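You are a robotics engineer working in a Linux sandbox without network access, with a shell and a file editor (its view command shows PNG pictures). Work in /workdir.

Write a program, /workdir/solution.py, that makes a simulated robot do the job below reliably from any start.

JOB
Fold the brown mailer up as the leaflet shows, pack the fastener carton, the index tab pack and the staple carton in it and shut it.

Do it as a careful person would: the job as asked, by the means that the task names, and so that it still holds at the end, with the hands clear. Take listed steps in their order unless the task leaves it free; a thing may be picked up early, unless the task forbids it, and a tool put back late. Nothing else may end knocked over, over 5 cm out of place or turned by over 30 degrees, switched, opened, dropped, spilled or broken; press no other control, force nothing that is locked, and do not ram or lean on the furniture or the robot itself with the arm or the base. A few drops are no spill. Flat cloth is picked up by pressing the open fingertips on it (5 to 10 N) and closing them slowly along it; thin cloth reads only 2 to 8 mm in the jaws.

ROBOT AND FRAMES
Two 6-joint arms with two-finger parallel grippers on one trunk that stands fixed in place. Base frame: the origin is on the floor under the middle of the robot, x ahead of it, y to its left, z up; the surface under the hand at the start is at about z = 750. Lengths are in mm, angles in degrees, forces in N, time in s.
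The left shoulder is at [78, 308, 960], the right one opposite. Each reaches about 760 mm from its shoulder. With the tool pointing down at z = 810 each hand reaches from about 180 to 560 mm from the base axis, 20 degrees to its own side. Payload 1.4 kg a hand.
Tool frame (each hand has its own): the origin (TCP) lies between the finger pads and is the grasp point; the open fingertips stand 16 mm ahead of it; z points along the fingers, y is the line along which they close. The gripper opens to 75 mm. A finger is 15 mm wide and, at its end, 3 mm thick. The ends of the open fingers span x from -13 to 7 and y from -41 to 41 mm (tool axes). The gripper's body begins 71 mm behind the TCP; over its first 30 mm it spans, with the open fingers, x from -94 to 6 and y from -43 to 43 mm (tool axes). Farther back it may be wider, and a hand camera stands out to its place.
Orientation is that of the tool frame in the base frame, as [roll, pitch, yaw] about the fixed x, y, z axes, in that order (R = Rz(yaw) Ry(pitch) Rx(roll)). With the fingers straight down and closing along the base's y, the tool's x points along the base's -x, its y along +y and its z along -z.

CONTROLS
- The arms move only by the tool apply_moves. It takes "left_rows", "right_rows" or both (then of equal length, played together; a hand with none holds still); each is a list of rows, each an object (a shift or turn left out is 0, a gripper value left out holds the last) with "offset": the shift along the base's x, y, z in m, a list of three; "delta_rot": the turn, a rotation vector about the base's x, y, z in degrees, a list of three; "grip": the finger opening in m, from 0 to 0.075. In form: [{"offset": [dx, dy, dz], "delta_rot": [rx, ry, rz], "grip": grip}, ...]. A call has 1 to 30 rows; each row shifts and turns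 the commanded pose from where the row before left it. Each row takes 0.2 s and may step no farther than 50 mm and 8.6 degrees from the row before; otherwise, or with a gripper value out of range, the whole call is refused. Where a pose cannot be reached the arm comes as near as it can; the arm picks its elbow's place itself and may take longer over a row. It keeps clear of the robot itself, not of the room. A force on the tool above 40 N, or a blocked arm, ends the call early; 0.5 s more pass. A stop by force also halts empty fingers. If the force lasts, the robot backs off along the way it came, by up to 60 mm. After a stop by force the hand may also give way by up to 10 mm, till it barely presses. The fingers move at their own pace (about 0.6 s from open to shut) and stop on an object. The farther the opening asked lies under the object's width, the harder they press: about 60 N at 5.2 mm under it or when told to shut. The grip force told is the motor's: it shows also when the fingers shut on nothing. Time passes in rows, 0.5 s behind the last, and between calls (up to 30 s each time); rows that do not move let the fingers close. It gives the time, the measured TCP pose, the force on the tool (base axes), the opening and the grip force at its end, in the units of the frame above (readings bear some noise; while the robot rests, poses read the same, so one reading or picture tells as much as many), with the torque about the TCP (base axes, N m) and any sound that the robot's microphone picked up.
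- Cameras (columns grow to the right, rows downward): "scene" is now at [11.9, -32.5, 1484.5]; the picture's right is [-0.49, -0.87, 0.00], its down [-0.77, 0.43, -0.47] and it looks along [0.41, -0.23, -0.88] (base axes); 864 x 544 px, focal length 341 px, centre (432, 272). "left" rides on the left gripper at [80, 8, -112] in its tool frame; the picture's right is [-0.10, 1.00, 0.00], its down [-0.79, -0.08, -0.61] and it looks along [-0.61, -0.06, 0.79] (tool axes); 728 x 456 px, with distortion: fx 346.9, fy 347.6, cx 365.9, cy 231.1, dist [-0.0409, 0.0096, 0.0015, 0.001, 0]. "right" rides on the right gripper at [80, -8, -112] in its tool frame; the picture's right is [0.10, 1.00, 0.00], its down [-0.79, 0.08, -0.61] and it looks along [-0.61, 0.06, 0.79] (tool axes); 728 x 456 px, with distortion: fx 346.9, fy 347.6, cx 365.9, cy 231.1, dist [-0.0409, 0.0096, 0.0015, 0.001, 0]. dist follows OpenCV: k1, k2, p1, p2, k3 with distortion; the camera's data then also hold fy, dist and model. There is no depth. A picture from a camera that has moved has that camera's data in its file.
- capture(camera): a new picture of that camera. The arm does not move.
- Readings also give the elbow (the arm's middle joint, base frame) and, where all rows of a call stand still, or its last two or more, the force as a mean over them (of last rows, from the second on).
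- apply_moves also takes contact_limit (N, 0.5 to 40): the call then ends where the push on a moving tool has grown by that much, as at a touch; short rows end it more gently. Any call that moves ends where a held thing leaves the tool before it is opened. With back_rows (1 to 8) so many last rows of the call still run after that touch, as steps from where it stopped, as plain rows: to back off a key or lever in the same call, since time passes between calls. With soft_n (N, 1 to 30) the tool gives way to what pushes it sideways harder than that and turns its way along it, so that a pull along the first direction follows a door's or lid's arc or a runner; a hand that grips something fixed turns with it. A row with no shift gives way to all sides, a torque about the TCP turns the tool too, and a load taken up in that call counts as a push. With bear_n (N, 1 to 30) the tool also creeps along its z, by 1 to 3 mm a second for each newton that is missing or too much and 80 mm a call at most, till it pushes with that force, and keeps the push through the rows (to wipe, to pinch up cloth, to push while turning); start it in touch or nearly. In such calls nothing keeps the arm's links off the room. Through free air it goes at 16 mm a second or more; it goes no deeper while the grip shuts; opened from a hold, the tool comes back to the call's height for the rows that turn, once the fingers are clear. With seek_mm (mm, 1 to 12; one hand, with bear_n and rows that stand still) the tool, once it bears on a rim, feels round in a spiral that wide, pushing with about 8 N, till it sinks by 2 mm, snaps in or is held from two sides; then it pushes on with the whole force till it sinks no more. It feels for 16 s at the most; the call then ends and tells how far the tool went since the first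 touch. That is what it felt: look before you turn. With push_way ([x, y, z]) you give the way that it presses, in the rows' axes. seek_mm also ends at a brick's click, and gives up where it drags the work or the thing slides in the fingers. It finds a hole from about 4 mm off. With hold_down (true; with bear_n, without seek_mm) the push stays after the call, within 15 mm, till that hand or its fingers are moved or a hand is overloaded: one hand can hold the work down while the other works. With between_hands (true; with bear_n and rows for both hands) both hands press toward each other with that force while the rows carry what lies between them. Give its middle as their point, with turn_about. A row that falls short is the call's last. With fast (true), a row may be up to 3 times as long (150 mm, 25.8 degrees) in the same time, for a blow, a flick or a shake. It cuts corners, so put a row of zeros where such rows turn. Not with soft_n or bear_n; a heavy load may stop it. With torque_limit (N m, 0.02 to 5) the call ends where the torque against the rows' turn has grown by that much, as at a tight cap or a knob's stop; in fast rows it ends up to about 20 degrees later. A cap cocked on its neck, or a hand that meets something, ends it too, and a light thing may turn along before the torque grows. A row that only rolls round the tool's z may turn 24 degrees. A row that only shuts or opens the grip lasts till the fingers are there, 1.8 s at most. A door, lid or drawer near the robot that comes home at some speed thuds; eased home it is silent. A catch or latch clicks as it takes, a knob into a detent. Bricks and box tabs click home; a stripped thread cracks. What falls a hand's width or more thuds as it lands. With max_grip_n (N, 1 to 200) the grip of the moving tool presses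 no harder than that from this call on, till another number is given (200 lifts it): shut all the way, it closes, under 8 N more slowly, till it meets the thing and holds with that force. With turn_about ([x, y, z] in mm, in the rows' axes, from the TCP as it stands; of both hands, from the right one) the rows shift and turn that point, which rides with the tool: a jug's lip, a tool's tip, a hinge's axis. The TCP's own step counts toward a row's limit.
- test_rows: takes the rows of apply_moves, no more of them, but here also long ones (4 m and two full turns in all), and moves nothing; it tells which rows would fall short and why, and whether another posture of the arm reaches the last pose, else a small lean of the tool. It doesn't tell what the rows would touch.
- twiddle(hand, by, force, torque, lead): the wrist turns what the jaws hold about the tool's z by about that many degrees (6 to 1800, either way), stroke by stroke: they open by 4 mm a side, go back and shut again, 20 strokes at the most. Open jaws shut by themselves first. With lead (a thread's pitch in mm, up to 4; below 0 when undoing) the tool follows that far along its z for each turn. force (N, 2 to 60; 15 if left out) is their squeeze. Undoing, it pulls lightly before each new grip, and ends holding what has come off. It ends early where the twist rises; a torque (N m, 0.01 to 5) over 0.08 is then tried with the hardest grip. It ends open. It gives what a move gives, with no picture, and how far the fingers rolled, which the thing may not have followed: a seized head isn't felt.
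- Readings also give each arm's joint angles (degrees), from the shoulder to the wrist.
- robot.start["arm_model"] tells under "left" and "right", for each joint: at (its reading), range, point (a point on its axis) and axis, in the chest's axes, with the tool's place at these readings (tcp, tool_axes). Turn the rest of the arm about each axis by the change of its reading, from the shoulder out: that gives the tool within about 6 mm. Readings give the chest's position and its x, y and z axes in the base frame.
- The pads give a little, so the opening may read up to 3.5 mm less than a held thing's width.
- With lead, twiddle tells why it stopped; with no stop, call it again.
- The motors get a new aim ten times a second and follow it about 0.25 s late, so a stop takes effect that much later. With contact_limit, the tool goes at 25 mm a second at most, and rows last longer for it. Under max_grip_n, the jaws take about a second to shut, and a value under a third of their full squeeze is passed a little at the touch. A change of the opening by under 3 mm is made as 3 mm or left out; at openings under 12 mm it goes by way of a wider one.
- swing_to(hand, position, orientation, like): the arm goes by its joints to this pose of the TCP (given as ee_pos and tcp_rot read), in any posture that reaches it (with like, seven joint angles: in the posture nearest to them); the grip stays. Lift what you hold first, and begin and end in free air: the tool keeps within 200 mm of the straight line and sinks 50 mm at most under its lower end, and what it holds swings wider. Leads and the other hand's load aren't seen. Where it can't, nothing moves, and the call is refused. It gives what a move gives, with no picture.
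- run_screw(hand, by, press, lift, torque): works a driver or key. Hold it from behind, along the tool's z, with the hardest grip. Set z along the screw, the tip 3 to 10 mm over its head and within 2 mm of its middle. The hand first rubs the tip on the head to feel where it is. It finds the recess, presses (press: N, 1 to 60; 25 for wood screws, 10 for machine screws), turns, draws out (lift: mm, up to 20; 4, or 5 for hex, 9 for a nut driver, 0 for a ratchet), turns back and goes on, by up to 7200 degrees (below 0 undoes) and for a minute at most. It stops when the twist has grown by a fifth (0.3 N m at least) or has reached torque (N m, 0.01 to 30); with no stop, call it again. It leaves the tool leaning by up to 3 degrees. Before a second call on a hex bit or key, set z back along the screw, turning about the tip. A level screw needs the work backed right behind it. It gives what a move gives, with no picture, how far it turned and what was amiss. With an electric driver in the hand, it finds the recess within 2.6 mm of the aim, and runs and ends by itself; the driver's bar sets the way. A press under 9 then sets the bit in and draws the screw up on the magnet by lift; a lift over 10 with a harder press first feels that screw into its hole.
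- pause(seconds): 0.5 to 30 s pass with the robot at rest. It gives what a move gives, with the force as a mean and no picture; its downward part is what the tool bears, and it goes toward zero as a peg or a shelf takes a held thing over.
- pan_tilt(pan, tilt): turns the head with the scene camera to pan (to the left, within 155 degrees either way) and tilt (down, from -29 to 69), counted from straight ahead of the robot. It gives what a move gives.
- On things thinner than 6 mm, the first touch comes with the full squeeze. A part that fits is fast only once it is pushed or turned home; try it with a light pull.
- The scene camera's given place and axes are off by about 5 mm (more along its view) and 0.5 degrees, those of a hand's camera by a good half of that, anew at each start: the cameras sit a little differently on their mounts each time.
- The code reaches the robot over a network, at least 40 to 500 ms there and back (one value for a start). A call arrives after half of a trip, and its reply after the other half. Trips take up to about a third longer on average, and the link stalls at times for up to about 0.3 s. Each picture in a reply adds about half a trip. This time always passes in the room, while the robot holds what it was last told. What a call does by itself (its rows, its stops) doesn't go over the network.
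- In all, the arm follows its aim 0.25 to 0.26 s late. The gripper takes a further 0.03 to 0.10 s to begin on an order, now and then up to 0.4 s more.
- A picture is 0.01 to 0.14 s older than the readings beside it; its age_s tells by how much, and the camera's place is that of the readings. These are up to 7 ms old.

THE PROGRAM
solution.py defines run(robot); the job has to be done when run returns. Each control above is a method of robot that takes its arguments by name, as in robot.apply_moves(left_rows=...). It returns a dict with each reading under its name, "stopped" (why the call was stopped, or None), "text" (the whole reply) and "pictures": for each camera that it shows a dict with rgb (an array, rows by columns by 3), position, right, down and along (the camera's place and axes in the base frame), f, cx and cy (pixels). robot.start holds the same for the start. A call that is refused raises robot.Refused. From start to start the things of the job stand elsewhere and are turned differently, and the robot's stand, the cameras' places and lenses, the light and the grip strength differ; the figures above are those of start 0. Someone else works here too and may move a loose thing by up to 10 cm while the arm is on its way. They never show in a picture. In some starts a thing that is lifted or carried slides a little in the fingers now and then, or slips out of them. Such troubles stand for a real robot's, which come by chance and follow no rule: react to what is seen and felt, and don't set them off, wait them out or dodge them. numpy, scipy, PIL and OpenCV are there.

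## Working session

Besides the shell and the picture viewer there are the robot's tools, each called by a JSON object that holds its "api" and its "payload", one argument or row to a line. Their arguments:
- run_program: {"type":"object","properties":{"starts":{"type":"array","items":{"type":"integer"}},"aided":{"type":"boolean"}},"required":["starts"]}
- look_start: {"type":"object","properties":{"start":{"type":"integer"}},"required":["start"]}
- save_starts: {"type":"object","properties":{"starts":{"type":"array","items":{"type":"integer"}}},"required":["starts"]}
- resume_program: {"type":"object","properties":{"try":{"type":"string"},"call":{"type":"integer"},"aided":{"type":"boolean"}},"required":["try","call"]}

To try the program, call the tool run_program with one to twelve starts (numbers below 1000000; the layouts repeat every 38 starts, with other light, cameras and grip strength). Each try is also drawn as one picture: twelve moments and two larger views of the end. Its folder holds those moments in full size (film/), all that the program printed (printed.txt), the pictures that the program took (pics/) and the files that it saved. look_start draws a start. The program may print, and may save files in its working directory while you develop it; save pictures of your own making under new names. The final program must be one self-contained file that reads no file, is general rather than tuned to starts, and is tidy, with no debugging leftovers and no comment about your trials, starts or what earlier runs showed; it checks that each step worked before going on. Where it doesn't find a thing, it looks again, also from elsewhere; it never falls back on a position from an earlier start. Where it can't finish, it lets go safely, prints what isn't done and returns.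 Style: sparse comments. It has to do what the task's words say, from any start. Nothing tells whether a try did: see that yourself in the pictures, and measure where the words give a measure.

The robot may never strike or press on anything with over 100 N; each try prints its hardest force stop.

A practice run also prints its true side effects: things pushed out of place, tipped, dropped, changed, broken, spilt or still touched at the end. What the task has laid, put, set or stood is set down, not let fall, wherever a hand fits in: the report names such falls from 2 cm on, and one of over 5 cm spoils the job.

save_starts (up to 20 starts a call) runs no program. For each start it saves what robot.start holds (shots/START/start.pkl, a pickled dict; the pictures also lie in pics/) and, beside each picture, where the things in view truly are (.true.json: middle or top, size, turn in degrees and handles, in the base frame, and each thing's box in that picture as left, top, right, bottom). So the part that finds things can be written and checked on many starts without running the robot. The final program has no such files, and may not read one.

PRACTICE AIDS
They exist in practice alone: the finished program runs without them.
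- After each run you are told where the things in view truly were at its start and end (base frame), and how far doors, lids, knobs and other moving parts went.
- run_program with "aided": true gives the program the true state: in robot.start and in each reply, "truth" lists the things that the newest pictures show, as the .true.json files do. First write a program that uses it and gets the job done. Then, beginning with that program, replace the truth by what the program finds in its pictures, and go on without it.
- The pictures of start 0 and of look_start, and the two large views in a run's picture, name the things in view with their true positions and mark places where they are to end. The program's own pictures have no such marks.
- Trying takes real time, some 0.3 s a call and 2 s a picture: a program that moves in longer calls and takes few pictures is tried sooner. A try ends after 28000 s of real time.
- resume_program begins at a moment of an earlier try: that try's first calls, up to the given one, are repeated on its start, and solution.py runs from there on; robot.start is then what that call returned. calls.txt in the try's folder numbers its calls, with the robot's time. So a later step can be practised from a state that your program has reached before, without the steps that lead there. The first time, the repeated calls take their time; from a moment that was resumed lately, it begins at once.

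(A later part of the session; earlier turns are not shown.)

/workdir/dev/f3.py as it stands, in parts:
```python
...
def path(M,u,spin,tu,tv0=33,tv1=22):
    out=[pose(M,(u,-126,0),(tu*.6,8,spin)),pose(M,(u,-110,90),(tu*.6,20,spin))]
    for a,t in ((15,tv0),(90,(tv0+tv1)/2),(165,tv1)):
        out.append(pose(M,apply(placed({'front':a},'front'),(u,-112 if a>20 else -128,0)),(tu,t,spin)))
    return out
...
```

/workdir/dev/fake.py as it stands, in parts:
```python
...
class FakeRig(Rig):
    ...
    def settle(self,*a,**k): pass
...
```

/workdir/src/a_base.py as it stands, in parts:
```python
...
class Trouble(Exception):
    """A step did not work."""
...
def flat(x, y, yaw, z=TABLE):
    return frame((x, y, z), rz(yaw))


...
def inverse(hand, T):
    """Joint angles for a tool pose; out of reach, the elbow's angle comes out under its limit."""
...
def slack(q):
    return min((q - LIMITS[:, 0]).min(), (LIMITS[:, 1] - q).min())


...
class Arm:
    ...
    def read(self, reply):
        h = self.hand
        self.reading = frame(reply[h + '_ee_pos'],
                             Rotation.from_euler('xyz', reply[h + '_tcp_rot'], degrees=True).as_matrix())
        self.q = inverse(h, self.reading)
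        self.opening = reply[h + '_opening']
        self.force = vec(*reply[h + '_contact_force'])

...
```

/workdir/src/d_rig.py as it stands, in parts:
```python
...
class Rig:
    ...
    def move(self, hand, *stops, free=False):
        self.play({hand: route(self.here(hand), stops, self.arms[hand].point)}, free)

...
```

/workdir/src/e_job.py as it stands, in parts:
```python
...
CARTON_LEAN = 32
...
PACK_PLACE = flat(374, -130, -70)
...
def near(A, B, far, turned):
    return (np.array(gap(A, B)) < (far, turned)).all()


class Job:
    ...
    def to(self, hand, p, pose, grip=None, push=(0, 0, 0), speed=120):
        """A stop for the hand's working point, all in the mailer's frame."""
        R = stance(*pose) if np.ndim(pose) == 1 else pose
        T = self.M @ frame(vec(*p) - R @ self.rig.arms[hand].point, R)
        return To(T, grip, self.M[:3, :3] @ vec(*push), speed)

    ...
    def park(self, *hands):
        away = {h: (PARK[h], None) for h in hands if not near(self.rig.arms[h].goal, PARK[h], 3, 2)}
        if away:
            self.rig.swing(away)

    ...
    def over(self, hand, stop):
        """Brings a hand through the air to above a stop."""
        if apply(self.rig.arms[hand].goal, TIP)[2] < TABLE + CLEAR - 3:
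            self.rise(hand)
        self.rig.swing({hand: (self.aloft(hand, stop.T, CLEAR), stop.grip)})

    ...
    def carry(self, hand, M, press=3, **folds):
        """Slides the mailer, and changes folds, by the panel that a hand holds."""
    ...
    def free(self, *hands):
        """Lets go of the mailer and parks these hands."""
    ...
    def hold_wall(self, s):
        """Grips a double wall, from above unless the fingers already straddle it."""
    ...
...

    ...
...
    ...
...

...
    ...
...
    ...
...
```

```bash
        rig.move(hand, self.to(hand, (s * 156, v, 12), pose(0), speed=90))
        rig.settle(hand)
        rig.move(hand, self.to(hand, (s * 154, v, 1), pose(0), push=(0, 0, -2), speed=18))
        for force in (2.5, 4, 5.5):
            rig.move(hand, self.to(hand, (s * 137, v, 1), pose(0), push=(-s * force, 0, -1.5), speed=18))
            self.note(f'wedged {force}')
            if s * self.where(hand)[0] < 148:
                break
        rig.move(hand, self.to(hand, self.spot(name, s * 130, v, 8, -3)[0], pose(0), push=(-1.5 * s, 0, .7), speed=25))
        self.crease(hand, name, s * 130, v, 20, pose, 55, 165, z=-3)
        self.check(name, 80, 'back', 'front')

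    # ------------------------------------------------------------ back wall and sides

    def raise_back_wall(self):
        """Turns the back wall up by its right ear, grasp after grasp, and keeps hold of it."""
        name = 'right back ear'
        for _ in range(5):
            self.locate('back', name)
            start = self.folds['back']
            spot = np.interp(start, (10, 35), (110, 117)), np.interp(start, (10, 35), (85, 95))
            p = self.spot(name, *spot)[0] + (0, 0, 25)
            lean = next((a for a in range(-14, 10, 2) if at_ease('right', self.to('right', p, (0, a, 90)).T)), 10)
            lean = max(lean, start - 52)
            self.pinch('right', name, *spot, astride(180 - lean + start), opening=30)
            goal = start + 46 - lean
            if goal > 88:
                break
            self.carry('right', self.M, press=2, back=min(goal, 80))
            self.rig.wait(SET_TIME)
            self.carry('right', self.M, press=0, back=.63 * self.folds['back'] - 5)
            self.free('right')
        else:
            raise Trouble('the back wall does not come up')
        self.carry('right', self.M, press=2, back=60)
        self.carry('left', self.M, press=8, front=97)
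        self.free('left')
        self.carry('right', shifted(self.M, (20, 0, 0)), press=5, back=95)
        self.press('right', 12)
        self.folds.update(front=91, back=92, lid=-1.2)
        self.locate('back', 'front')

    def ease_back_wall(self):
        """Lets the back wall lean out a little, so that the side wall gets past the lid's wing."""
        arm = self.rig.arms['right']
        self.press('right', 6)
        for _ in range(6):
            self.locate('back', 'front')
            off = 88 - self.folds['back']
            if abs(off) < 1:
                return
            turn = self.M @ PANELS['back'].fold(np.clip(off, -4, 4)) @ inv(self.M)
            self.rig.move('right', To(turn @ arm.goal, push=arm.push, speed=20))
        if abs(off) > 4:
            raise Trouble('the back wall does not stand upright')

    def roll_side(self, s):
        """Stands an outer wall up, rolls the inner wall over the ears and presses its tabs into their slots."""
        rig, hand, holder = self.rig, SIDE[s], SIDE[-s]
        arm, clicks = rig.arms[hand], rig.clicks
        outer, top, inner = family(hand + ' outer')
        arm.point = TIP

        def finger(u, z, tu, tv, opening=0, push=(0, 0, 0), speed=50):
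            """A stop for the tip of the finger that is nearer to the box's middle."""
            R = stance(-s * tu, tv, 90)
            return self.to(hand, (s * u, -2, z) + (opening / 2 + 1.5) * R[:, 1] * np.sign(s * R[0, 1]), R, opening, push, speed)

        def on_wall(a, rolled, tu, tv, opening, force):
            T = placed({outer: a, top: rolled / 2, inner: rolled / 2}, inner)
            p = apply(T, (s * (np.interp(a, (10, 70), (222, 205)) + np.interp(rolled, (90, 170), (0, 14))), 0, -1.5))
            return finger(s * p[0], p[2], tu, tv, opening, force * T[:3, 2], 35)

        # The other hand tilts the box, which lifts the side's far edge off the table.
        held, before = rig.here(holder), self.where(holder)
        edge = self.M @ frame((-s * 93, 0, 0))
        tilted = edge @ frame(R=ry(-s * 4.5)) @ inv(edge) @ held.T
        self.over(hand, finger(254, 0, 33, 10))
        rig.both({hand: [finger(254, 14, 33, 10, speed=90)], holder: [To(tilted, push=held.push / 2, speed=15)]})
        rig.settle(hand)
        self.note('tilted')
        rig.move(hand, finger(250, 4, 33, 10, speed=25), finger(222, 4, 33, 10, speed=25))
        rig.move(holder, To(held.T, push=held.push, speed=15))
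        self.M = self.M @ frame((self.where(holder) - before) * (1, 1, 0))
        self.note('wedged')
        rig.move(hand, *[on_wall(a, min(a, 12), np.interp(a, (0, 90), (33, 24)), np.interp(a, (0, 70), (10, 32)), 0, 1.2)
                         for a in np.linspace(8, 90, 8)])
        self.note('upright', 'scene')
        rig.move(hand, *[on_wall(90, rolled, tu, 34, opening, np.interp(rolled, (30, 50, 130), (4, 3.3, 3)))
                         for rolled, tu, opening in ((30, 24, 0), (45, 24, 20), (60, 23, 55), (75, 22, 62), (90, 20, 62),
                                                     (110, 16, 56), (130, 8, 46))])
        self.note('rolled', 'scene')
        rig.move(hand, finger(56, 30, 3, 34, 40, (0, 0, -3), 30), finger(57, 12, 0, 34, 38, (0, 0, -2), 30))
        self.note('deep')
        rig.move(hand, *[finger(93.5 - opening, 12, 0, 34, opening) for opening in range(34, 9, -4)])
        squeezing = arm.goal
        for v in (16, 30, 22):
            rig.move(hand, To(squeezing, speed=30), *[To(squeezing, 0)] * 6)
            self.note('squeezed', 'scene')
            if not 6 < arm.opening < 13:
                raise Trouble(f'the {hand} wall is not between the fingers')
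            rig.move(hand, *[To(squeezing, 17)] * 3)
            u = self.where(hand)[0]
            rig.move(hand, self.to(hand, (u, v, 20), (0, 42, 90), speed=30), self.to(hand, (u, v, 8), (0, 42, 90), push=(0, 0, -3), speed=20))
            arm.point = PALM
            for force in (14, 19, 25):
                if rig.clicks < clicks + 2:
                    self.press(hand, force)
                    self.note(f'pressed {force} {rig.clicks - clicks}')
            self.press(hand, 0)
            arm.point = TIP
            if rig.clicks >= clicks + 2:
                self.folds.update({outer: 90, top: 90, inner: 90, hand + ' front ear': 90, hand + ' back ear': 90})
                return
        raise Trouble(f'the tabs of the {hand} wall do not click home')

    def fold_left_side(self):
        self.free('right')
        self.hold_blank('left')
        self.raise_back_wall()
        self.ease_back_wall()
        self.roll_side(-1)

    def fold_right_side(self):
        walls = ('back', 'front', 'right back ear', 'right front ear')
        self.hold_wall(-1)
        self.free('right')
        self.locate(*walls)
        self.carry('left', WALL_PLACE)
        self.locate(*walls)
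        self.hold_wall(-1)
        self.press('left', 8)
        self.locate(*walls)
        self.roll_side(1)

    # ------------------------------------------------------------ the goods

    def find_goods(self, name):
        for pan in (-15, 15, 40, -45):
            self.turn_head(pan)
            C = find_carton(self.rig.look('scene'), name, TABLE + BOARD, (430, 50), 450)
            if C is not None:
                break
        if pan != -15:
            self.turn_head(-15)
        if C is None:
            raise Trouble(f'the {name} is nowhere to be seen')
        return C

    def in_box(self, C):
        return (np.abs(apply(inv(self.M), C[:3, 3])[:2]) < (95, 65)).all()

    def grasp(self, name, C):
        """The left hand's pose across a carton's width."""
        C = C if -112 < yaw_of(C) <= 68 else C @ frame(R=rz(180))
        for side in range(0, 17, 2):
            for turn in (0, 8, -8, 16, -16):
                G = C @ frame(R=rz(turn))
                R = stance(CARTON_LEAN, side * np.sign(G[0, 1]), 0)
                T = G @ frame(vec(-4, 0, 2.5 + sind(side) * (GOODS[name][0][1] / 2 + 9)) - R @ TIP, R)
                q = inverse('left', shifted(T, (0, 0, 20)))
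                if slack(q) > 8 and q[2] > 40:
                    return T
        raise Trouble(f'the {name} is out of reach')

    def pick(self, name, C):
        rig, arm, width = self.rig, self.rig.arms['left'], GOODS[name][0][1]
        arm.point = TIP

        def look():
            return find_carton(rig.look('left'), name, TABLE + BOARD, C[:2, 3], 150)

        for turn in range(7):
            T = self.grasp(name, C)
            roll = inverse('left', T)[5]
            T = frame(T[:3, 3], rz(np.clip(roll, -85, 85) - roll) @ T[:3, :3])
            rig.swing({'left': (self.aloft('left', T @ frame((18, 0, -100)), 90), 75)})
            before, C = C, look()
            self.note(f'carton {before[:3, 3]} {yaw_of(before):.1f}' + ('' if C is None else f' {C[:3, 3]} {yaw_of(C):.1f}'), 'left')
            if C is None:
                self.park('left')
                C = self.find_goods(name)
                continue
            if gap(before, C)[0] > 25:
                continue
            T = self.grasp(name, C)
            above = To(shifted(T, (0, 0, 26)), width + 18)
            rig.move('left', above)
            rig.settle('left')
            seen = look()
            self.note('hover ' + ('' if seen is None else f' {seen[:3, 3]} {yaw_of(seen):.1f}'), 'left')
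            if turn > 2 if seen is None else (np.abs(apply(inv(C), seen[:3, 3])[:2]) < (12, 7)).all():
                rig.move('left', To(T, speed=40), To(shifted(T, (0, 0, -BOARD - 2)), speed=18))
                sunk = apply(T, TIP)[2] - apply(arm.pose, TIP)[2]
                self.note(f'sunk {sunk:.1f}')
                if sunk > -5:
                    T = shifted(T, (0, 0, 2.5 - sunk))
                    rig.move('left', To(T, speed=20))
                    rig.squeeze = 12
                    rig.move('left', *[To(T, 0, speed=300)] * 7)
                    self.note(f'gripped {arm.opening:.1f}')
                    if abs(arm.opening - width) < 5:
                        self.picked_at = T
                        rig.move('left', To(shifted(T, (0, 0, 15)), speed=40),
                                 To(self.aloft('left', shifted(T, (-15, max(150 - T[1, 3], 0), 0)), 45)))
                        return
                    self.release(width + 18)
            rig.move('left', above)
            self.rise('left')
        raise Trouble(f'the {name} does not get into the hand')

    def release(self, opening):
        T = self.rig.arms['left'].goal
        self.rig.move('left', To(T, speed=20), *[To(T, opening, speed=300)] * 4, To(shifted(T, (0, 0, 25)), speed=50))
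        self.rig.squeeze, self.picked_at = 200, None

    def set_box(self):
        """Sets the box where the left hand can reach into it."""
        if 'left' not in self.held:
            self.locate('lid')
        if not near(self.M, PACK_PLACE, 20, 7):
            self.hold_wall(1)
            self.free('left')
            self.carry('right', PACK_PLACE)
        self.free(*HANDS)
        self.locate('lid')

    def pack(self, name):
        rig, arm, (_, width, height) = self.rig, self.rig.arms['left'], GOODS[name][0]

        def poses():
            T = self.to('left', (-4, 2, self.level + 3), (CARTON_LEAN, 3, 0)).T
            above = shifted(T, (0, 0, 105 - self.level))
            return T, [To(shifted(above, self.M[:3, :3] @ vec(*d))) for d in ((-290, -10, -30), (-190, -25, 0), (-90, -20, 0), (0, 0, 0))]

        self.set_box()
        for _ in range(4):
            C = self.find_goods(name)
            if self.in_box(C):
                break
            self.pick(name, C)
            self.locate()
            if arm.opening > width - 5:
                rig.move('left', *poses()[1])
                self.locate()
                T, way = poses()
                rig.move('left', To(way[-1].T, speed=60))
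                rig.settle('left')
                self.note(f'over {arm.opening:.1f}', 'left')
                rig.move('left', To(shifted(T, (0, 0, 12)), speed=70))
                rig.settle('left')
                rig.move('left', To(T, speed=20), To(T, push=(0, 0, -3), speed=20))
                self.note('down')
                delivered = arm.opening > width - 5
                self.release(width + 8)
                rig.move('left', *way[::-1])
                if delivered:
                    break
            rig.squeeze, self.picked_at = 200, None
            self.park('left')
        else:
            raise Trouble(f'the {name} keeps slipping from the fingers')
        self.park('left')
        self.level += height

    # ------------------------------------------------------------ the lid

    def crease_wing(self, s):
        """Takes one finger round the wing's hinge and squeezes the wing against the lid."""
        rig, hand, name = self.rig, SIDE[s], SIDE[s] + ' wing'
        lean, v, depth = (60, 186.6, 36) if s > 0 else (76, 173.6, 33)
        self.hold_box(-s, WING_PLACE[s])
        rig.arms[hand].point = MIDDLE

        def normal(a):
            return placed({**self.folds, name: a}, name)[:3, 2]

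        def at(a, radius, opening, pushing=False, speed=45):
            L = placed({**self.folds, 'lid': self.folds['lid'] + pushing * np.interp(a, (0, 14, 40, 90), (0, 9, 6, 0))}, 'lid')
            p = apply(L, (s * (82 + radius * cosd(a)), v, CARD / 2 + radius * sind(a) - opening / 2))
            force = pushing * np.interp(a, (0, 14, 40, 100, 125), (0, 2.7, 2.1, 1.9, 0))
            return self.to(hand, p, L[:3, :3] @ astride(-90 - s * lean, s), opening, force * normal(a), speed)

        def squeezing(a, pushing=False):
            radius = np.interp(a, (60, 110, 163), (46, 41, depth / cosd(17)))
            return at(a, radius, radius * sind(a) + np.interp(a, (100, 163), (7, 2.7)) if a > 90 else 50, pushing)

        behind = at(-22, 46, 50, speed=70)
        rig.swing({hand: (shifted(behind.T, self.M[:3, :3] @ vec(s * 45, 0, 15)), 50)})
        rig.move(hand, behind)
        rig.settle(hand)
        self.note('behind')
        rig.move(hand, squeezing(0))
        added = 0
        for a in (14, 28, 45, 60, 75, 90):
            added = rig.follow(hand, squeezing(a, True), self.M[:3, :3] @ normal(a), added, within=5)
            self.note(f'wing {a} {added:.1f} {rig.arms[hand].short @ self.M[:3, :3] @ normal(a):.1f}')
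        rig.move(hand, *[squeezing(a, True) for a in np.linspace(100, 163, 7)])
        rig.wait(SET_TIME)
        self.note('squeezed', 'scene')
        rig.move(hand, *[squeezing(a) for a in np.linspace(155, 75, 7)], at(40, 100, 50, speed=90))
        self.folds[name] = 95
        self.park(hand)
        self.check(name, 86, 'lid')

    def crease_flap(self):
        rig = self.rig
        self.hold_box(1, WING_PLACE[-1])
        rig.arms['left'].point = MIDDLE
        start = self.folds['flap']

        def at(a, u, opening, speed=40):
            T = placed({**self.folds, 'flap': a, 'lid': np.interp(a, (80, 116), (self.folds['lid'], -12))}, 'flap')
            return self.to('left', apply(T, (u, 268, CARD / 2)), T[:3, :3] @ astride(0, -1), opening, speed=speed)

        rig.swing({'left': (at(start, -135, 44).T, 44)})
        rig.move('left', at(start, -56, 44, 70))
        rig.settle('left')
        rig.move('left', *[at(start, -56, g, 50) for g in (20, 10, 0, 0, 0, 0)])
        self.note('pinched')
        if not .5 < rig.arms['left'].opening < 5:
            raise Trouble('the flap is not between the fingers')
        rig.move('left', *[at(a, -56, 0) for a in np.linspace(start, 116, 13)[1:]])
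        rig.wait(SET_TIME)
        self.note('bent')
        rig.move('left', *[at(a, -56, 0) for a in np.linspace(116, 68, 6)[1:]], *[at(68, -56, 24)] * 3, at(68, -150, 24, 80))
        self.folds['flap'] = 63
        self.check('flap', 52, 'lid')

    def shut_lid(self):
        """Squeezes the corner of lid and tuck flap, brings the flap in behind the front wall and presses the lid down."""
        if self.folds['lid'] > 84:
            return
        if self.held or not near(self.M, LID_PLACE, 15, 5):
            self.hold_box(1, LID_PLACE)
            self.free('right')
        self.locate('lid', 'flap')
        rig, turn, first, rest = self.rig, self.M[:3, :3], self.folds['lid'], self.folds['flap']
        rig.arms['left'].point, rig.arms['right'].point = vec(5, 0, 16), TIP
        backstop = [self.to('right', p, (-36, lean, 90), 0, speed=speed) for p, lean, speed in
                    (((120, 72, 105), 12, 90), ((55, 74, 60), 6, 90), ((30, 70, 28), 2, 60), ((30, 61, 28), 2, 20))]

        def on(name, lid, flap, along):
            return apply(placed({**self.folds, 'lid': lid, 'flap': flap}, name), (0, 237.8 + along, 0))

        def onward(a):
            return vec(0, -cosd(a), -sind(a))

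        def between(rear, front, push):
            span = rear - front
            R = rx(np.degrees(np.arctan2(span[2], span[1]))) @ stance(54, 0, 0)
            return self.to('left', (rear + front) / 2, R, np.linalg.norm(span), push, 35)

        def folding(flap, force):
            front = on('flap', first, flap, np.interp(flap, (60, 100), (53, 46)))
            return between(front - 70 * onward(first - 15), front, force * onward(first + flap + 15))

        def corner(lid):
            push = np.interp(lid, (25, 50), (4.5, 3)) * onward(lid + 104) + np.interp(lid, (10, 25), (2.2, 1.6)) * onward(lid + 14)
            return between(on('lid', lid, 114, -30), on('flap', lid, 114, 45), push)

        def closing(lid, span, slope):
            rear = on('lid', lid, 0, -30)
            return between(rear, rear + span * onward(slope), 2.6 * onward(lid))

        above = folding(rest - 20, 0)
        rig.swing({'left': (shifted(above.T, turn @ vec(-100, 0, 10)), 70)})
        rig.move('left', above)
        rig.settle('left')
        self.note('above')
        rig.move('left', folding(rest, 0), *[folding(a, 2.8) for a in np.linspace(rest + 10, 110, 5)])
        self.note('pushed', 'scene')
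        added, backed = 0, False
        for lid in np.arange(65, min(first, 60), -6)[::-1]:
            # From here on the push would slide the box, so the right hand's shut fingers back it up.
            if lid > 30 and not backed:
                rig.swing({'right': (backstop[0].T, 0)})
                rig.move('right', *backstop[1:3])
                rig.settle('right')
                rig.move('right', backstop[3])
                backed = True
            added = rig.follow('left', corner(lid), turn @ onward(lid + 14), added)
            self.note(f'lid {lid} {added:.1f} {rig.arms["left"].short @ turn @ onward(lid + 14):.1f}')
        self.note('entered', 'scene')
        rig.move('left', closing(66, 45, 38), closing(69, 45, 24), closing(74, 60, 20))
        self.note('tucked', 'scene')
        rig.move('left', closing(82, 60, 20), closing(90, 60, 20))
        self.note('down')
        self.press('left', 5)
        self.note('pressed', 'scene')
        self.press('left', 0)
        self.rise('left', height=130)
        rig.move('right', *backstop[2::-1])
        self.park(*HANDS)
        self.folds.update(lid=90, flap=90)
        self.check('lid', 84)

    # ------------------------------------------------------------ the whole

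    def back_off(self):
        """Sets down what is carried, lets go of the mailer and takes both hands away, each to its own side."""
        rig = self.rig
        with suppress(Trouble):
            if self.picked_at is not None:
                self.rise('left', height=110)
                rig.move('left', To(self.aloft('left', self.picked_at, 110)), To(shifted(self.picked_at, (0, 0, 15))),
                         To(self.picked_at, speed=25))
                self.release(min(rig.arms['left'].opening + 18, 75))
        rig.squeeze = 200
        for s, hand in sorted(SIDE.items(), key=lambda item: item[1] in self.held):
            arm = rig.arms[hand]
            with suppress(Trouble):
                if not near(arm.goal, PARK[hand], 3, 2):
                    self.let_go(hand, np.clip(arm.opening + 16, 24, 75))
                    aside = s * max(170 - s * self.where(hand)[0], 0) * self.M[:3, 0]
                    rig.move(hand, To(self.aloft(hand, shifted(arm.goal, aside), CLEAR)))
            with suppress(Trouble):
                self.park(hand)
        self.held.clear()
        self.free()

    def steps(self):
        """What is to be done, how, and the folds that a failed try leaves in doubt."""
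        return [('laying the blank out', self.place_blank, None),
                ('the front wall', self.crease_front_wall, ('back', 'front')),
                ('the left back ear', lambda: self.crease_back_ear(-1), ('left back ear',)),
                ('the left front ear', lambda: self.crease_front_ear(-1), ('left front ear',)),
                ('the right front ear', lambda: self.crease_front_ear(1), ('right front ear',)),
                ('the right back ear', lambda: self.crease_back_ear(1), ('right back ear',)),
                ('the back wall and the left side', self.fold_left_side, ('back',)),
                ('the right side', self.fold_right_side, ()),
                *[(f'packing the {name}', lambda name=name: self.pack(name), ()) for name in GOODS],
                ('the right wing', lambda: self.crease_wing(1), ('right wing',)),
                ('the tuck flap', self.crease_flap, ('flap',)),
                ('the left wing', lambda: self.crease_wing(-1), ('left wing',)),
                ('shutting the lid', self.shut_lid, ('lid',))]

    def attempt(self, what, step, doubts):
        for again in range(4):
            try:
                if again and doubts is not None:
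                    self.locate(unsure=doubts)
                step()
                return True
            except Trouble as trouble:
                print(f'Trouble with {what}: {trouble}.')
                self.note('trouble', 'scene')
                self.back_off()
        return False

    def work(self):
        steps = self.steps()
        for k, step in enumerate(steps):
            if not self.attempt(*step):
                print('Not done: ' + ', '.join(what for what, *_ in steps[k:]) + '.')
                return
        print('The mailer is folded, packed and shut.')


def run(robot):
    Job(Rig(robot)).work()
EOF
cat > /tmp/edit2.py <<'EOF'
p='src/dbg.py'; s=open(p).read()
s=s.replace("""    def note(self,tag,*cams):
        rig=self.rig; tr=dict(rig.truth)
""","""    first=0
    def steps(self): return super().steps()[self.first:]
    def attempt(self,what,step,doubts):
        def wrapped():
            try: step()
            except Trouble as e:
                import traceback; print('TB',' < '.join(f'{f.name}:{f.lineno}' for f in traceback.extract_tb(e.__traceback__)[::-1])); raise
        ok=super().attempt(what,wrapped,doubts)
        if ok: self.mark(f's{[w for w,*_ in Job.steps(self)].index(what)+1}')
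        return ok
    def note(self,tag,*cams,view=None):
        rig=self.rig; tr=dict(rig.truth)
        if view is not None:
            import copy; v=copy.copy(view); v.soft=v.log=v.like=None; v.hidden=v.hidden.astype(np.uint8)
            pickle.dump((v,rig.truth,self.M,dict(self.folds)),open(f'v_{rig.n:03d}_{tag.split()[0]}_scene.pkl','wb')); Image.fromarray(v.rgb).save(f'v_{rig.n:03d}_{tag.split()[0]}_scene.jpg',quality=90)
""")
s=s.replace("""    if run: job.load(run,name)
""","""    if run: job.load(run,name); job.first=int(name[1:])
""")
open(p,'w').write(s)
EOF
python3 /tmp/edit2.py; sed -i "s/        self.colours = {}/        self.card = None/" src/e_job.py; cat dev/fake.py | head -80; cd src; python3 -c "import dbg"
```

```text
"""Offline check of the job's moves: joint slack, stand keep-out, hand-hand, table, panels."""
import sys; sys.path.insert(0,'/workdir/src')
from dbg import *
from dbg import _sph,_link
def hand_cloud(hand,opening,step=4.):
    P=[]
    for s in (1,-1):
        for (z0,b0,t0),(z1,b1,t1) in zip(FIN,FIN[1:]):
            for t in np.arange(0,1,step/max(abs(z1-z0),abs(b1-b0))):
                z,b,th=z0+(z1-z0)*t,b0+(b1-b0)*t,t0+(t1-t0)*t
                for x in np.linspace(b,6.5,int((6.5-b)/step)+2):
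                    P+=[(x,s*opening/2,z),(x,s*(opening/2+th),z)]
    nf=len(P); g=lambda a,b: np.linspace(a,b,int(abs(b-a)/7)+2)
    def box(x0,x1,y0,y1,z0,z1):
        return [(x,y,z) for x in g(x0,x1) for y in g(y0,y1) for z in g(z0,z1) if x in (x0,x1) or y in (y0,y1) or z in (z0,z1)]
    m=1 if hand=='left' else -1
    P+=box(-94,6,-43,43,-101,-71)+box(-75,-13,-31,31,-190,-101)+box(6,75,-8,8,-130,-114)+box(68,106,8*m-21,8*m+21,-142,-104)
    return np.array(P,float),nf
_clouds={}
def cloud(hand,opening):
    k=(hand,round(opening))
    if k not in _clouds: _clouds[k]=hand_cloud(*k)
    return _clouds[k]
def panel_gap(P,folds,name):
    Q=apply(inv(placed(folds,name)),P); O=PANELS[name].outline; A,B=O,np.roll(O,-1,0); D=B-A
    w=Q[:,None,:2]-A; t=np.clip((w*D).sum(-1)/(D*D).sum(-1),0,1); d=np.linalg.norm(w-t[...,None]*D,axis=-1).min(1)
    cr=((A[:,1]>Q[:,None,1])!=(B[:,1]>Q[:,None,1]))&(Q[:,None,0]<A[:,0]+(Q[:,None,1]-A[:,1])*D[:,0]/(D[:,1]+1e-12))
    d=np.where(cr.sum(1)%2,-d,d); h=np.abs(Q[:,2]-CARD/2)-CARD/2
    return np.where((d>0)|(h>0),np.hypot(np.maximum(d,0),np.maximum(h,0)),np.maximum(d,h))
def stretch(q):
    return .5*(516.2-np.sqrt(264**2+252.2**2+2*264*252.2*cosd(max(q[2]-13.76,0))))-2 if q[2]>13.76 else q[2]-16
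class FakeRobot:
    start={'left_ee_pos':[281.4,425.5,959.9],'left_tcp_rot':[-180,-2,-179.4],'left_opening':75,'left_contact_force':[0,0,0],
           'right_ee_pos':[351.7,-178.8,962.4],'right_tcp_rot':[178.9,.3,-179.3],'right_opening':75,'right_contact_force':[0,0,0]}
class FakeRig(Rig):
    def __init__(self):
        super().__init__(FakeRobot); self.rows=[]; self.history=[]
        for h,a in self.arms.items(): a.aim=a.q=inverse(h,PARK[h])
    def play(self,paths,free=False):
        n=max(map(len,paths.values()))
        for i in range(n):
            cmd={}
            for h,a in self.arms.items():
                if h in paths:
                    r=paths[h][min(i,len(paths[h])-1)]; a.aim=a.q=inverse(h,r.T); a.grip=r.grip; a.opening=max(r.grip,2); a.push=r.push; a.true=r.T
                cmd[h]=a.aim+give(h,a.aim,a.push,a.point)
            self.rows.append({h:(a.goal,a.grip,cmd[h],h in paths) for h,a in self.arms.items()})
    def settle(self,*a,**k): pass
    def wait(self,s): pass
    def call(self,*a,**k): return None
    def take(self,r): pass
class FakeJob(Job):
    verbose=True; tips=False; panels=True
    def __init__(self,X=400,yaw=None,Y=-232):
        super().__init__(FakeRig()); self.M=flat(X,Y,WORK_YAW if yaw is None else yaw); self.home=(X,Y); self.worst={}; self.before={}; self.shots=[]
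    def locate(self,*a,**k): pass
    def note(self,tag,*cams):
        rows,self.rig.rows=self.rig.rows,[]
        if not rows: return
        out={}
        def low(k,v,extra=''):
            if k not in out or v<out[k][0]: out[k]=(v,extra)
        for i,r in enumerate(rows):
            low('hh',min(clear(r['left'][0],r['right'][0]),clear(forward('left',r['left'][2]),forward('right',r['right'][2]))),f'@{i}/{len(rows)}')
            for h,(T,g,q,moved) in r.items():
                if not moved: continue
                m=np.minimum(q-LIMITS[:,0],LIMITS[:,1]-q); m[2]=min(m[2],stretch(q)); low(h[0]+'J',m.min(),f'j{m.argmin()+1}')
                low(h[0]+'room',min(room(h,T),room(h,forward(h,q))))
                if self.folds.get('back',0)>60:
                    Q=apply(inv(self.M)@T,cloud(h,g)[0][::5]); low(h[0]+'lid',min(panel_gap(Q,self.folds,n).min() for n in ('flap','lid','left wing','right wing')))
                    S=apply(inv(self.M),spheres(h,T)); low(h[0]+'link',min((panel_gap(S,self.folds,n)-_sph[:,3])[_link<4].min() for n in ('flap','lid','left wing','right wing')))
                P,nf=cloud(h,g); low(h[0]+'tab',apply(T,P[P[:,2]<-12])[:,2].min()-TABLE)
        s=' '.join(f'{k}={v:.0f}{e}' for k,(v,e) in out.items() if v<{'J':12}.get(k[1:],15 if k[1:] in ('tab','lid','link') else 25))
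        for k,(v,e) in out.items():
            if v<self.worst.get(k,(1e9,))[0]: self.worst[k]=(round(v),tag,e)
        if self.panels:
            for h,(T,g,q,moved) in rows[-1].items():
                P,nf=cloud(h,g); Q=apply(inv(self.M)@T,P)
                for name in PANELS:
                    d=panel_gap(Q,self.folds,name); k=d.argmin()
```

```bash
cd /workdir; cat > /tmp/edit3.py <<'EOF'
p='src/e_job.py'; s=open(p).read()
a=s.index("    def set_box(self):"); b=s.index("    # ------------------------------------------------------------ the lid")
s=s[:a]+'''    def set_box(self):
        """Sets the box where the left hand can reach into it."""
        if not self.held:
            self.locate('lid')
        if not near(self.M, PACK_PLACE, 20, 7):
            self.hold_wall(1)
            self.free('left')
            self.carry('right', PACK_PLACE)
            self.free('right')
            self.locate('lid')

    def deliver(self, name):
        """Sets the held carton down on the stack in the box; False if it has slipped out on the way."""
        rig, arm, width = self.rig, self.rig.arms['left'], GOODS[name][0][1]

        def at(u, v, z, **how):
            return self.to('left', (u - 4, v + 2, z), (CARTON_LEAN, 3, 0), **how)

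        self.locate()
        way = [at(-290, -10, 78), at(-190, -25, 108), at(-90, -20, 108), at(0, 0, 108)]
        rig.move('left', *way)
        self.locate()
        rig.move('left', at(0, 0, 108, speed=60))
        rig.settle('left')
        self.note(f'over {arm.opening:.1f}', 'left')
        holding = arm.opening > width - 5
        if holding:
            rig.move('left', at(0, 0, self.level + 15, speed=70))
            rig.settle('left')
            rig.move('left', at(0, 0, self.level + 3, speed=20), at(0, 0, self.level + 3, push=(0, 0, -3), speed=20))
            self.note('down')
        self.release(width + 8)
        rig.move('left', at(0, 0, 108), *way[::-1])
        self.park('left')
        return holding

    def pack(self, name):
        self.set_box()
        for _ in range(4):
            C = self.find_goods(name)
            if not self.in_box(C):
                self.pick(name, C)
            if self.in_box(C) or self.deliver(name):
                self.level += GOODS[name][0][2]
                return
        raise Trouble(f'the {name} keeps slipping from the fingers')

'''+s[b:]
open(p,'w').write(s)
EOF
python3 /tmp/edit3.py; cd src; python3 -c "import dbg"; python3 -m pyflakes e_job.py 2>/dev/null | grep -v "may be undefined" | head; cd ..; cat > /tmp/dry.py <<'EOF'
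import sys; sys.path.insert(0,'/workdir/dev'); sys.path.insert(0,'/workdir/src')
from fake import *
import e_job
class R(FakeRig):
    def play(self,paths,free=False):
        for h,p in paths.items():
            for r in p:
                q=inverse(h,r.T)
                if slack(q)<-1: print('UNREACH',h,r.T[:3,3],q)
        super().play(paths,free)
        for h,a in self.arms.items():
            a.opening=a.grip if a.grip>0 else (job.thick if h==job.hand or job.hand is None else a.opening)
class J(Job):
    thick=2.5; hand=None
    def note(self,tag,*c,view=None): self.rig.rows=[]; print(tag,end='; ')
    def locate(self,*a,**k): pass
    def picture(self): return None
    def peel(self,u): self.rig.arms['right'].point=vec(6,20,16); self.over('right',self.to('right',(u,-134,0),(6,6,-6),40)); self.folds['back']=8
    def roll_side(self,s):
        self.thick=9; p=self.press
        def pr(h,f): p(h,f); self.rig.clicks+=(f==19)*2
        self.press=pr; super().roll_side(s); self.press=p
    def find_goods(self,n): self.thick=GOODS[n][0][1]; return flat(400,190,88,758)
    def crease_wing(self,s): self.thick=2.5; super().crease_wing(s)
job=J(R()); job.M=job.home=flat(385,-232,-52)
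e_job.find_carton=lambda *a: flat(400,190,88,758); R.look=lambda s,n: None
for w,st,d in job.steps()[1:]:
    print('\n##',w); st(); print(job.held)
job.back_off()
EOF
python3 /tmp/dry.py 2>&1 | cut -c1-400
```

```text
## the front wall
pinned left; pinned; flat front; {}

## the left back ear
pinned right; wedged 2.5; flat left back ear; {'right': 'base'}

## the left front ear
pinched front; flat left front ear; {'right': 'front'}

## the right front ear
pinched front; flat right front ear; {'left': 'front'}

## the right back ear
wedged 2.5; flat right back ear; {'left': 'front'}

## the back wall and the left side
pinched right back ear; pinched right back ear; tilted; wedged; upright; rolled; deep; squeezed; pressed 14 0; pressed 19 2; {'right': 'right back ear'}

## the right side
wall; wall; tilted; wedged; upright; rolled; deep; squeezed; pressed 14 0; pressed 19 2; {'left': 'left outer'}

## packing the fastener carton
wall; carton [400. 190. 758.] 88.0 [400. 190. 758.] 88.0; hover  [400. 190. 758.] 88.0; sunk 10.0; gripped 42.0; over 42.0; down; {}

## packing the index tab pack
carton [400. 190. 758.] 88.0 [400. 190. 758.] 88.0; hover  [400. 190. 758.] 88.0; sunk 10.0; gripped 45.0; over 45.0; down; {}

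## packing the staple carton
carton [400. 190. 758.] 88.0 [400. 190. 758.] 88.0; hover  [400. 190. 758.] 88.0; sunk 10.0; gripped 38.0; over 38.0; down; {}

## the right wing
pinched front; behind; wing 14 0.0 0.0; wing 28 0.0 0.0; wing 45 0.0 0.0; wing 60 0.0 0.0; wing 75 0.0 0.0; wing 90 0.0 0.0; squeezed; {'left': 'front'}

## the tuck flap
pinched front; pinched; bent; {'right': 'front'}

## the left wing
behind; wing 14 0.0 0.0; wing 28 0.0 0.0; wing 45 0.0 0.0; wing 60 0.0 0.0; wing 75 0.0 0.0; wing 90 0.0 0.0; squeezed; {'right': 'front'}

## shutting the lid
above; pushed; lid -1.0 0.0 0.0; lid 5.0 0.0 0.0; lid 11.0 0.0 0.0; lid 17.0 0.0 0.0; lid 23.0 0.0 0.0; lid 29.0 0.0 0.0; lid 35.0 0.0 0.0; lid 41.0 0.0 0.0; lid 47.0 0.0 0.0; lid 53.0 0.0 0.0; lid 59.0 0.0 0.0; lid 65.0 0.0 0.0; entered; tucked; down; pressed; {}
```

```bash
cd /workdir; sed -i 's/np.arange(65, min(first, 60), -6)/np.arange(65, min(first + 2, 60), -6)/' src/e_job.py; cp -r src old/src_061
```

```text
(no output)
```

{"api": "run_program", "payload": {
  "starts": [52,53,54,55,56,57,58,59,60,61,62,63],
  "aided": true
}}

```text
start 52: the program ran to its end; ended at 941 s after 392 calls; force stops 0; side effects: none; picture: runs/061_start52/film.png
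truly, at the start (base frame, mm): brown mailer middle [411.0, -272.0, 751.0], turned -90.0 degrees; fastener carton middle [340.0, 90.0, 766.0], turned -93.0 degrees; brown mailer inside top [415.0, -272.0, 753.0], turned -90.0 degrees; index tab pack middle [425.0, 90.0, 766.0], turned -90.0 degrees; staple carton middle [510.0, 90.0, 766.0], turned -87.0 degrees; brown mailer left front ear middle [321.0, -157.0, 751.0], turned to -0.0 degrees (shut 90.0, open 0.0); brown mailer front wall middle [320.0, -272.0, 751.0], turned to 0.0 degrees (shut 90.0, open 0.0); brown mailer left outer wall middle [411.0, -144.0, 751.0], turned to -0.0 degrees (shut 90.0, open 0.0); brown mailer left wall top middle [411.0, -106.0, 751.0], turned to 0.0 degrees (shut 90.0, open 0.0); brown mailer left inner wall middle [411.0, -69.0, 751.0], turned to 0.0 degrees (shut 90.0, open 0.0); brown mailer left back ear middle [502.0, -157.0, 751.0], turned to 0.0 degrees (shut 90.0, open 0.0); brown mailer back wall middle [503.0, -272.0, 751.0], turned to -0.0 degrees (shut 90.0, open 0.0); brown mailer right front ear middle [321.0, -388.0, 751.0], turned to -0.0 degrees (shut 90.0, open 0.0); brown mailer right outer wall middle [411.0, -400.0, 751.0], turned to -0.0 degrees (shut 90.0, open 0.0); brown mailer right back ear middle [502.0, -388.0, 751.0], turned to 0.0 degrees (shut 90.0, open 0.0); brown mailer right wall top middle [411.0, -438.0, 751.0], turned to 0.0 degrees (shut 90.0, open 0.0)
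truly, at the end (base frame, mm): brown mailer middle [361.0, -198.0, 752.0], turned -104.0 degrees; fastener carton middle [340.0, 89.0, 766.0], turned -93.0 degrees; brown mailer inside top [365.0, -199.0, 753.0], turned -104.0 degrees; index tab pack middle [425.0, 89.0, 766.0], turned -90.0 degrees; staple carton middle [510.0, 89.0, 766.0], turned -86.0 degrees; brown mailer right inner wall middle [311.0, -394.0, 752.0], turned to 0.0 degrees (shut 90.0, open 0.0); brown mailer right wall top middle [320.0, -358.0, 752.0], turned to -0.0 degrees (shut 90.0, open 0.0); brown mailer right front ear middle [308.0, -275.0, 785.0], turned to 94.3 degrees (shut 90.0, open 0.0); brown mailer right outer wall middle [329.0, -322.0, 752.0], turned to 0.2 degrees (shut 90.0, open 0.0); brown mailer right back ear middle [405.0, -298.0, 792.0], turned to 97.1 degrees (shut 90.0, open 0.0); brown mailer right lid wing middle [486.0, -341.0, 828.0], turned to -0.0 degrees (shut 90.0, open 0.0); brown mailer front wall middle [305.0, -183.0, 786.0], turned to 89.2 degrees (shut 90.0, open 0.0); brown mailer back wall middle [443.0, -219.0, 773.0], turned to 37.7 degrees (shut 90.0, open 0.0); brown mailer lid middle [513.0, -236.0, 828.0], turned to -0.4 degrees (shut 90.0, open 0.0); brown mailer tuck flap middle [579.0, -253.0, 880.0], turned to 0.4 degrees (shut 90.0, open 0.0); brown mailer left front ear middle [351.0, -105.0, 785.0], turned to 95.1 degrees (shut 90.0, open 0.0)
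truly, parts that move: brown mailer left front ear turns from 90 (shut) to 0 (open) degrees: -0 at the start, -56.1 to 160.2 on the way, 95.1 at the end; brown mailer front wall turns from 90 (shut) to 0 (open) degrees: 0 at the start, -0.8 to 154.4 on the way, 89.2 at the end; brown mailer left outer wall turns from 90 (shut) to 0 (open) degrees: -0 at the start, -1.3 to 5.6 on the way, -0 at the end; brown mailer left wall top turns from 90 (shut) to 0 (open) degrees: 0 at the start, 0 to 16.1 on the way, 16.1 at the end; brown mailer left inner wall turns from 90 (shut) to 0 (open) degrees: 0 at the start, -1.2 to 2.7 on the way, -1.2 at the end; brown mailer left back ear turns from 90 (shut) to 0 (open) degrees: 0 at the start, -0.4 to 50.6 on the way, 37 at the end; brown mailer back wall turns from 90 (shut) to 0 (open) degrees: -0 at the start, -0 to 91.9 on the way, 37.7 at the end; brown mailer right front ear turns from 90 (shut) to 0 (open) degrees: -0 at the start, -50.6 to 161.2 on the way, 94.3 at the end

start 53: the program ran to its end; ended at 997 s after 500 calls; force stops 0; side effects: none; picture: runs/061_start53/film.png
truly, at the start (base frame, mm): brown mailer middle [376.0, -211.0, 751.0], turned -39.0 degrees; fastener carton middle [290.0, 140.0, 766.0], turned -93.0 degrees; brown mailer inside top [379.0, -207.0, 753.0], turned -39.0 degrees; index tab pack middle [375.0, 140.0, 766.0], turned -90.0 degrees; staple carton middle [460.0, 140.0, 766.0], turned -87.0 degrees; goods board middle [375.0, 140.0, 754.0], turned -90.0 degrees; brown mailer left outer wall middle [277.0, -130.0, 751.0], turned to -0.0 degrees (shut 90.0, open 0.0); brown mailer left wall top middle [248.0, -106.0, 751.0], turned to 0.0 degrees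 (shut 90.0, open 0.0); brown mailer left front ear middle [230.0, -208.0, 751.0], turned to -0.0 degrees (shut 90.0, open 0.0); brown mailer left back ear middle [344.0, -67.0, 751.0], turned to 0.0 degrees (shut 90.0, open 0.0); brown mailer left inner wall middle [219.0, -83.0, 751.0], turned to 0.0 degrees (shut 90.0, open 0.0); brown mailer left lid wing middle [408.0, -1.0, 751.0], turned to 0.0 degrees (shut 90.0, open 0.0); brown mailer front wall middle [319.0, -282.0, 751.0], turned to 0.0 degrees (shut 90.0, open 0.0); brown mailer back wall middle [435.0, -139.0, 751.0], turned to -0.0 degrees (shut 90.0, open 0.0); brown mailer lid middle [491.0, -69.0, 751.0], turned to 0.0 degrees (shut 90.0, open 0.0); brown mailer right outer wall middle [476.0, -291.0, 751.0], turned to -0.0 degrees (shut 90.0, open 0.0)
truly, at the end (base frame, mm): brown mailer middle [404.0, -106.0, 751.0], turned -107.0 degrees; fastener carton middle [410.0, -106.0, 761.0], turned -105.0 degrees; brown mailer inside top [408.0, -108.0, 753.0], turned -107.0 degrees; index tab pack middle [405.0, -112.0, 778.0], turned -107.0 degrees; staple carton middle [402.0, -115.0, 794.0], turned -106.0 degrees; brown mailer right lid wing middle [414.0, -191.0, 877.0], turned to 98.1 degrees (shut 90.0, open 0.0); brown mailer right wall top middle [378.0, -193.0, 821.0], turned to 89.7 degrees (shut 90.0, open 0.0); brown mailer right outer wall middle [377.0, -196.0, 786.0], turned to 89.6 degrees (shut 90.0, open 0.0); brown mailer right front ear middle [347.0, -184.0, 785.0], turned to 89.5 degrees (shut 90.0, open 0.0); brown mailer right inner wall middle [380.0, -189.0, 787.0], turned to 89.7 degrees (shut 90.0, open 0.0); brown mailer right back ear middle [409.0, -202.0, 785.0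], turned to 89.5 degrees (shut 90.0, open 0.0); cleaning drawer middle [313.0, -650.0, 637.0], slid to 0.0 (shut 0.0, open 270.0); goods board middle [375.0, 140.0, 754.0], turned -90.0 degrees; brown mailer tuck flap middle [464.0, -124.0, 963.0], turned to 0.1 degrees (shut 90.0, open 0.0); brown mailer lid middle [461.0, -123.0, 876.0], turned to -1.5 degrees (shut 90.0, open 0.0); index card middle [610.0, 470.0, 751.0], turned -87.0 degrees
truly, parts that move: brown mailer left outer wall turns from 90 (shut) to 0 (open) degrees: -0 at the start, -1.9 to 90.4 on the way, 89.6 at the end; brown mailer left wall top turns from 90 (shut) to 0 (open) degrees: 0 at the start, -0.6 to 95.8 on the way, 83.5 at the end; brown mailer left front ear turns from 90 (shut) to 0 (open) degrees: -0 at the start, -53.8 to 156.8 on the way, 89.8 at the end; brown mailer left back ear turns from 90 (shut) to 0 (open) degrees: 0 at the start, -0.3 to 160.2 on the way, 89.5 at the end; brown mailer left inner wall turns from 90 (shut) to 0 (open) degrees: 0 at the start, -0.5 to 108.8 on the way, 95.9 at the end; brown mailer left lid wing turns from 90 (shut) to 0 (open) degrees: 0 at the start, -0.9 to 0.1 on the way, -0.8 at the end; brown mailer front wall turns from 90 (shut) to 0 (open) degrees: 0 at the start, 0 to 153.7 on the way, 89.1 at the end; brown mailer back wall turns from 90 (shut) to 0 (open) degrees: -0 at the start, -0 to 92.4 on the way, 89.8 at the end

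start 54: the program ran to its end; ended at 1212 s after 619 calls; force stops 0; side effects: none; picture: runs/061_start54/film.png
truly, at the start (base frame, mm): brown mailer middle [359.0, -103.0, 751.0], turned -86.0 degrees; fastener carton middle [340.0, 240.0, 766.0], turned -93.0 degrees; brown mailer inside top [363.0, -103.0, 753.0], turned -86.0 degrees; index tab pack middle [425.0, 240.0, 766.0], turned -90.0 degrees; staple carton middle [510.0, 240.0, 766.0], turned -87.0 degrees; brown mailer left front ear middle [261.0, 6.0, 751.0], turned to -0.0 degrees (shut 90.0, open 0.0); brown mailer front wall middle [268.0, -110.0, 751.0], turned to 0.0 degrees (shut 90.0, open 0.0); goods board middle [425.0, 240.0, 754.0], turned -90.0 degrees; brown mailer left outer wall middle [350.0, 24.0, 751.0], turned to -0.0 degrees (shut 90.0, open 0.0); brown mailer left wall top middle [348.0, 62.0, 751.0], turned to 0.0 degrees (shut 90.0, open 0.0); brown mailer left inner wall middle [345.0, 99.0, 751.0], turned to 0.0 degrees (shut 90.0, open 0.0); brown mailer left back ear middle [442.0, 18.0, 751.0], turned to 0.0 degrees (shut 90.0, open 0.0); brown mailer right front ear middle [277.0, -225.0, 751.0], turned to -0.0 degrees (shut 90.0, open 0.0); brown mailer back wall middle [451.0, -97.0, 751.0], turned to -0.0 degrees (shut 90.0, open 0.0); brown mailer right outer wall middle [368.0, -231.0, 751.0], turned to -0.0 degrees (shut 90.0, open 0.0); stationery drawer middle [364.0, 250.0, 637.0], slid to 0.0 (shut 0.0, open 270.0)
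truly, at the end (base frame, mm): brown mailer middle [400.0, -106.0, 751.0], turned -83.0 degrees; index tab pack middle [403.0, -111.0, 778.0], turned -84.0 degrees; staple carton middle [402.0, -115.0, 794.0], turned -84.0 degrees; brown mailer right front ear middle [380.0, -199.0, 785.0], turned to 89.5 degrees (shut 90.0, open 0.0); brown mailer right wall top middle [412.0, -195.0, 821.0], turned to 87.6 degrees (shut 90.0, open 0.0); brown mailer right outer wall middle [412.0, -198.0, 786.0], turned to 89.6 degrees (shut 90.0, open 0.0); brown mailer right inner wall middle [411.0, -191.0, 787.0], turned to 91.8 degrees (shut 90.0, open 0.0); goods board middle [425.0, 240.0, 754.0], turned -90.0 degrees; brown mailer right lid wing middle [412.0, -183.0, 793.0], turned to 98.9 degrees (shut 90.0, open 0.0); cleaning drawer middle [363.0, -550.0, 637.0], slid to 0.0 (shut 0.0, open 270.0); brown mailer right back ear middle [443.0, -191.0, 784.0], turned to 89.5 degrees (shut 90.0, open 0.0); brown mailer front wall middle [343.0, -113.0, 786.0], turned to 89.3 degrees (shut 90.0, open 0.0); brown mailer tuck flap middle [346.0, -113.0, 785.0], turned to 88.4 degrees (shut 90.0, open 0.0); brown mailer lid middle [400.0, -106.0, 818.0], turned to 91.3 degrees (shut 90.0, open 0.0); stationery drawer middle [364.0, 250.0, 637.0], slid to 0.0 (shut 0.0, open 270.0); dusting cloth middle [633.0, -618.0, 833.0], its own corners [[761.0, -602.0, 825.0], [750.0, -587.0, 830.0], [752.0, -584.0, 836.0], [751.0, -610.0, 841.0]], 27% lying open
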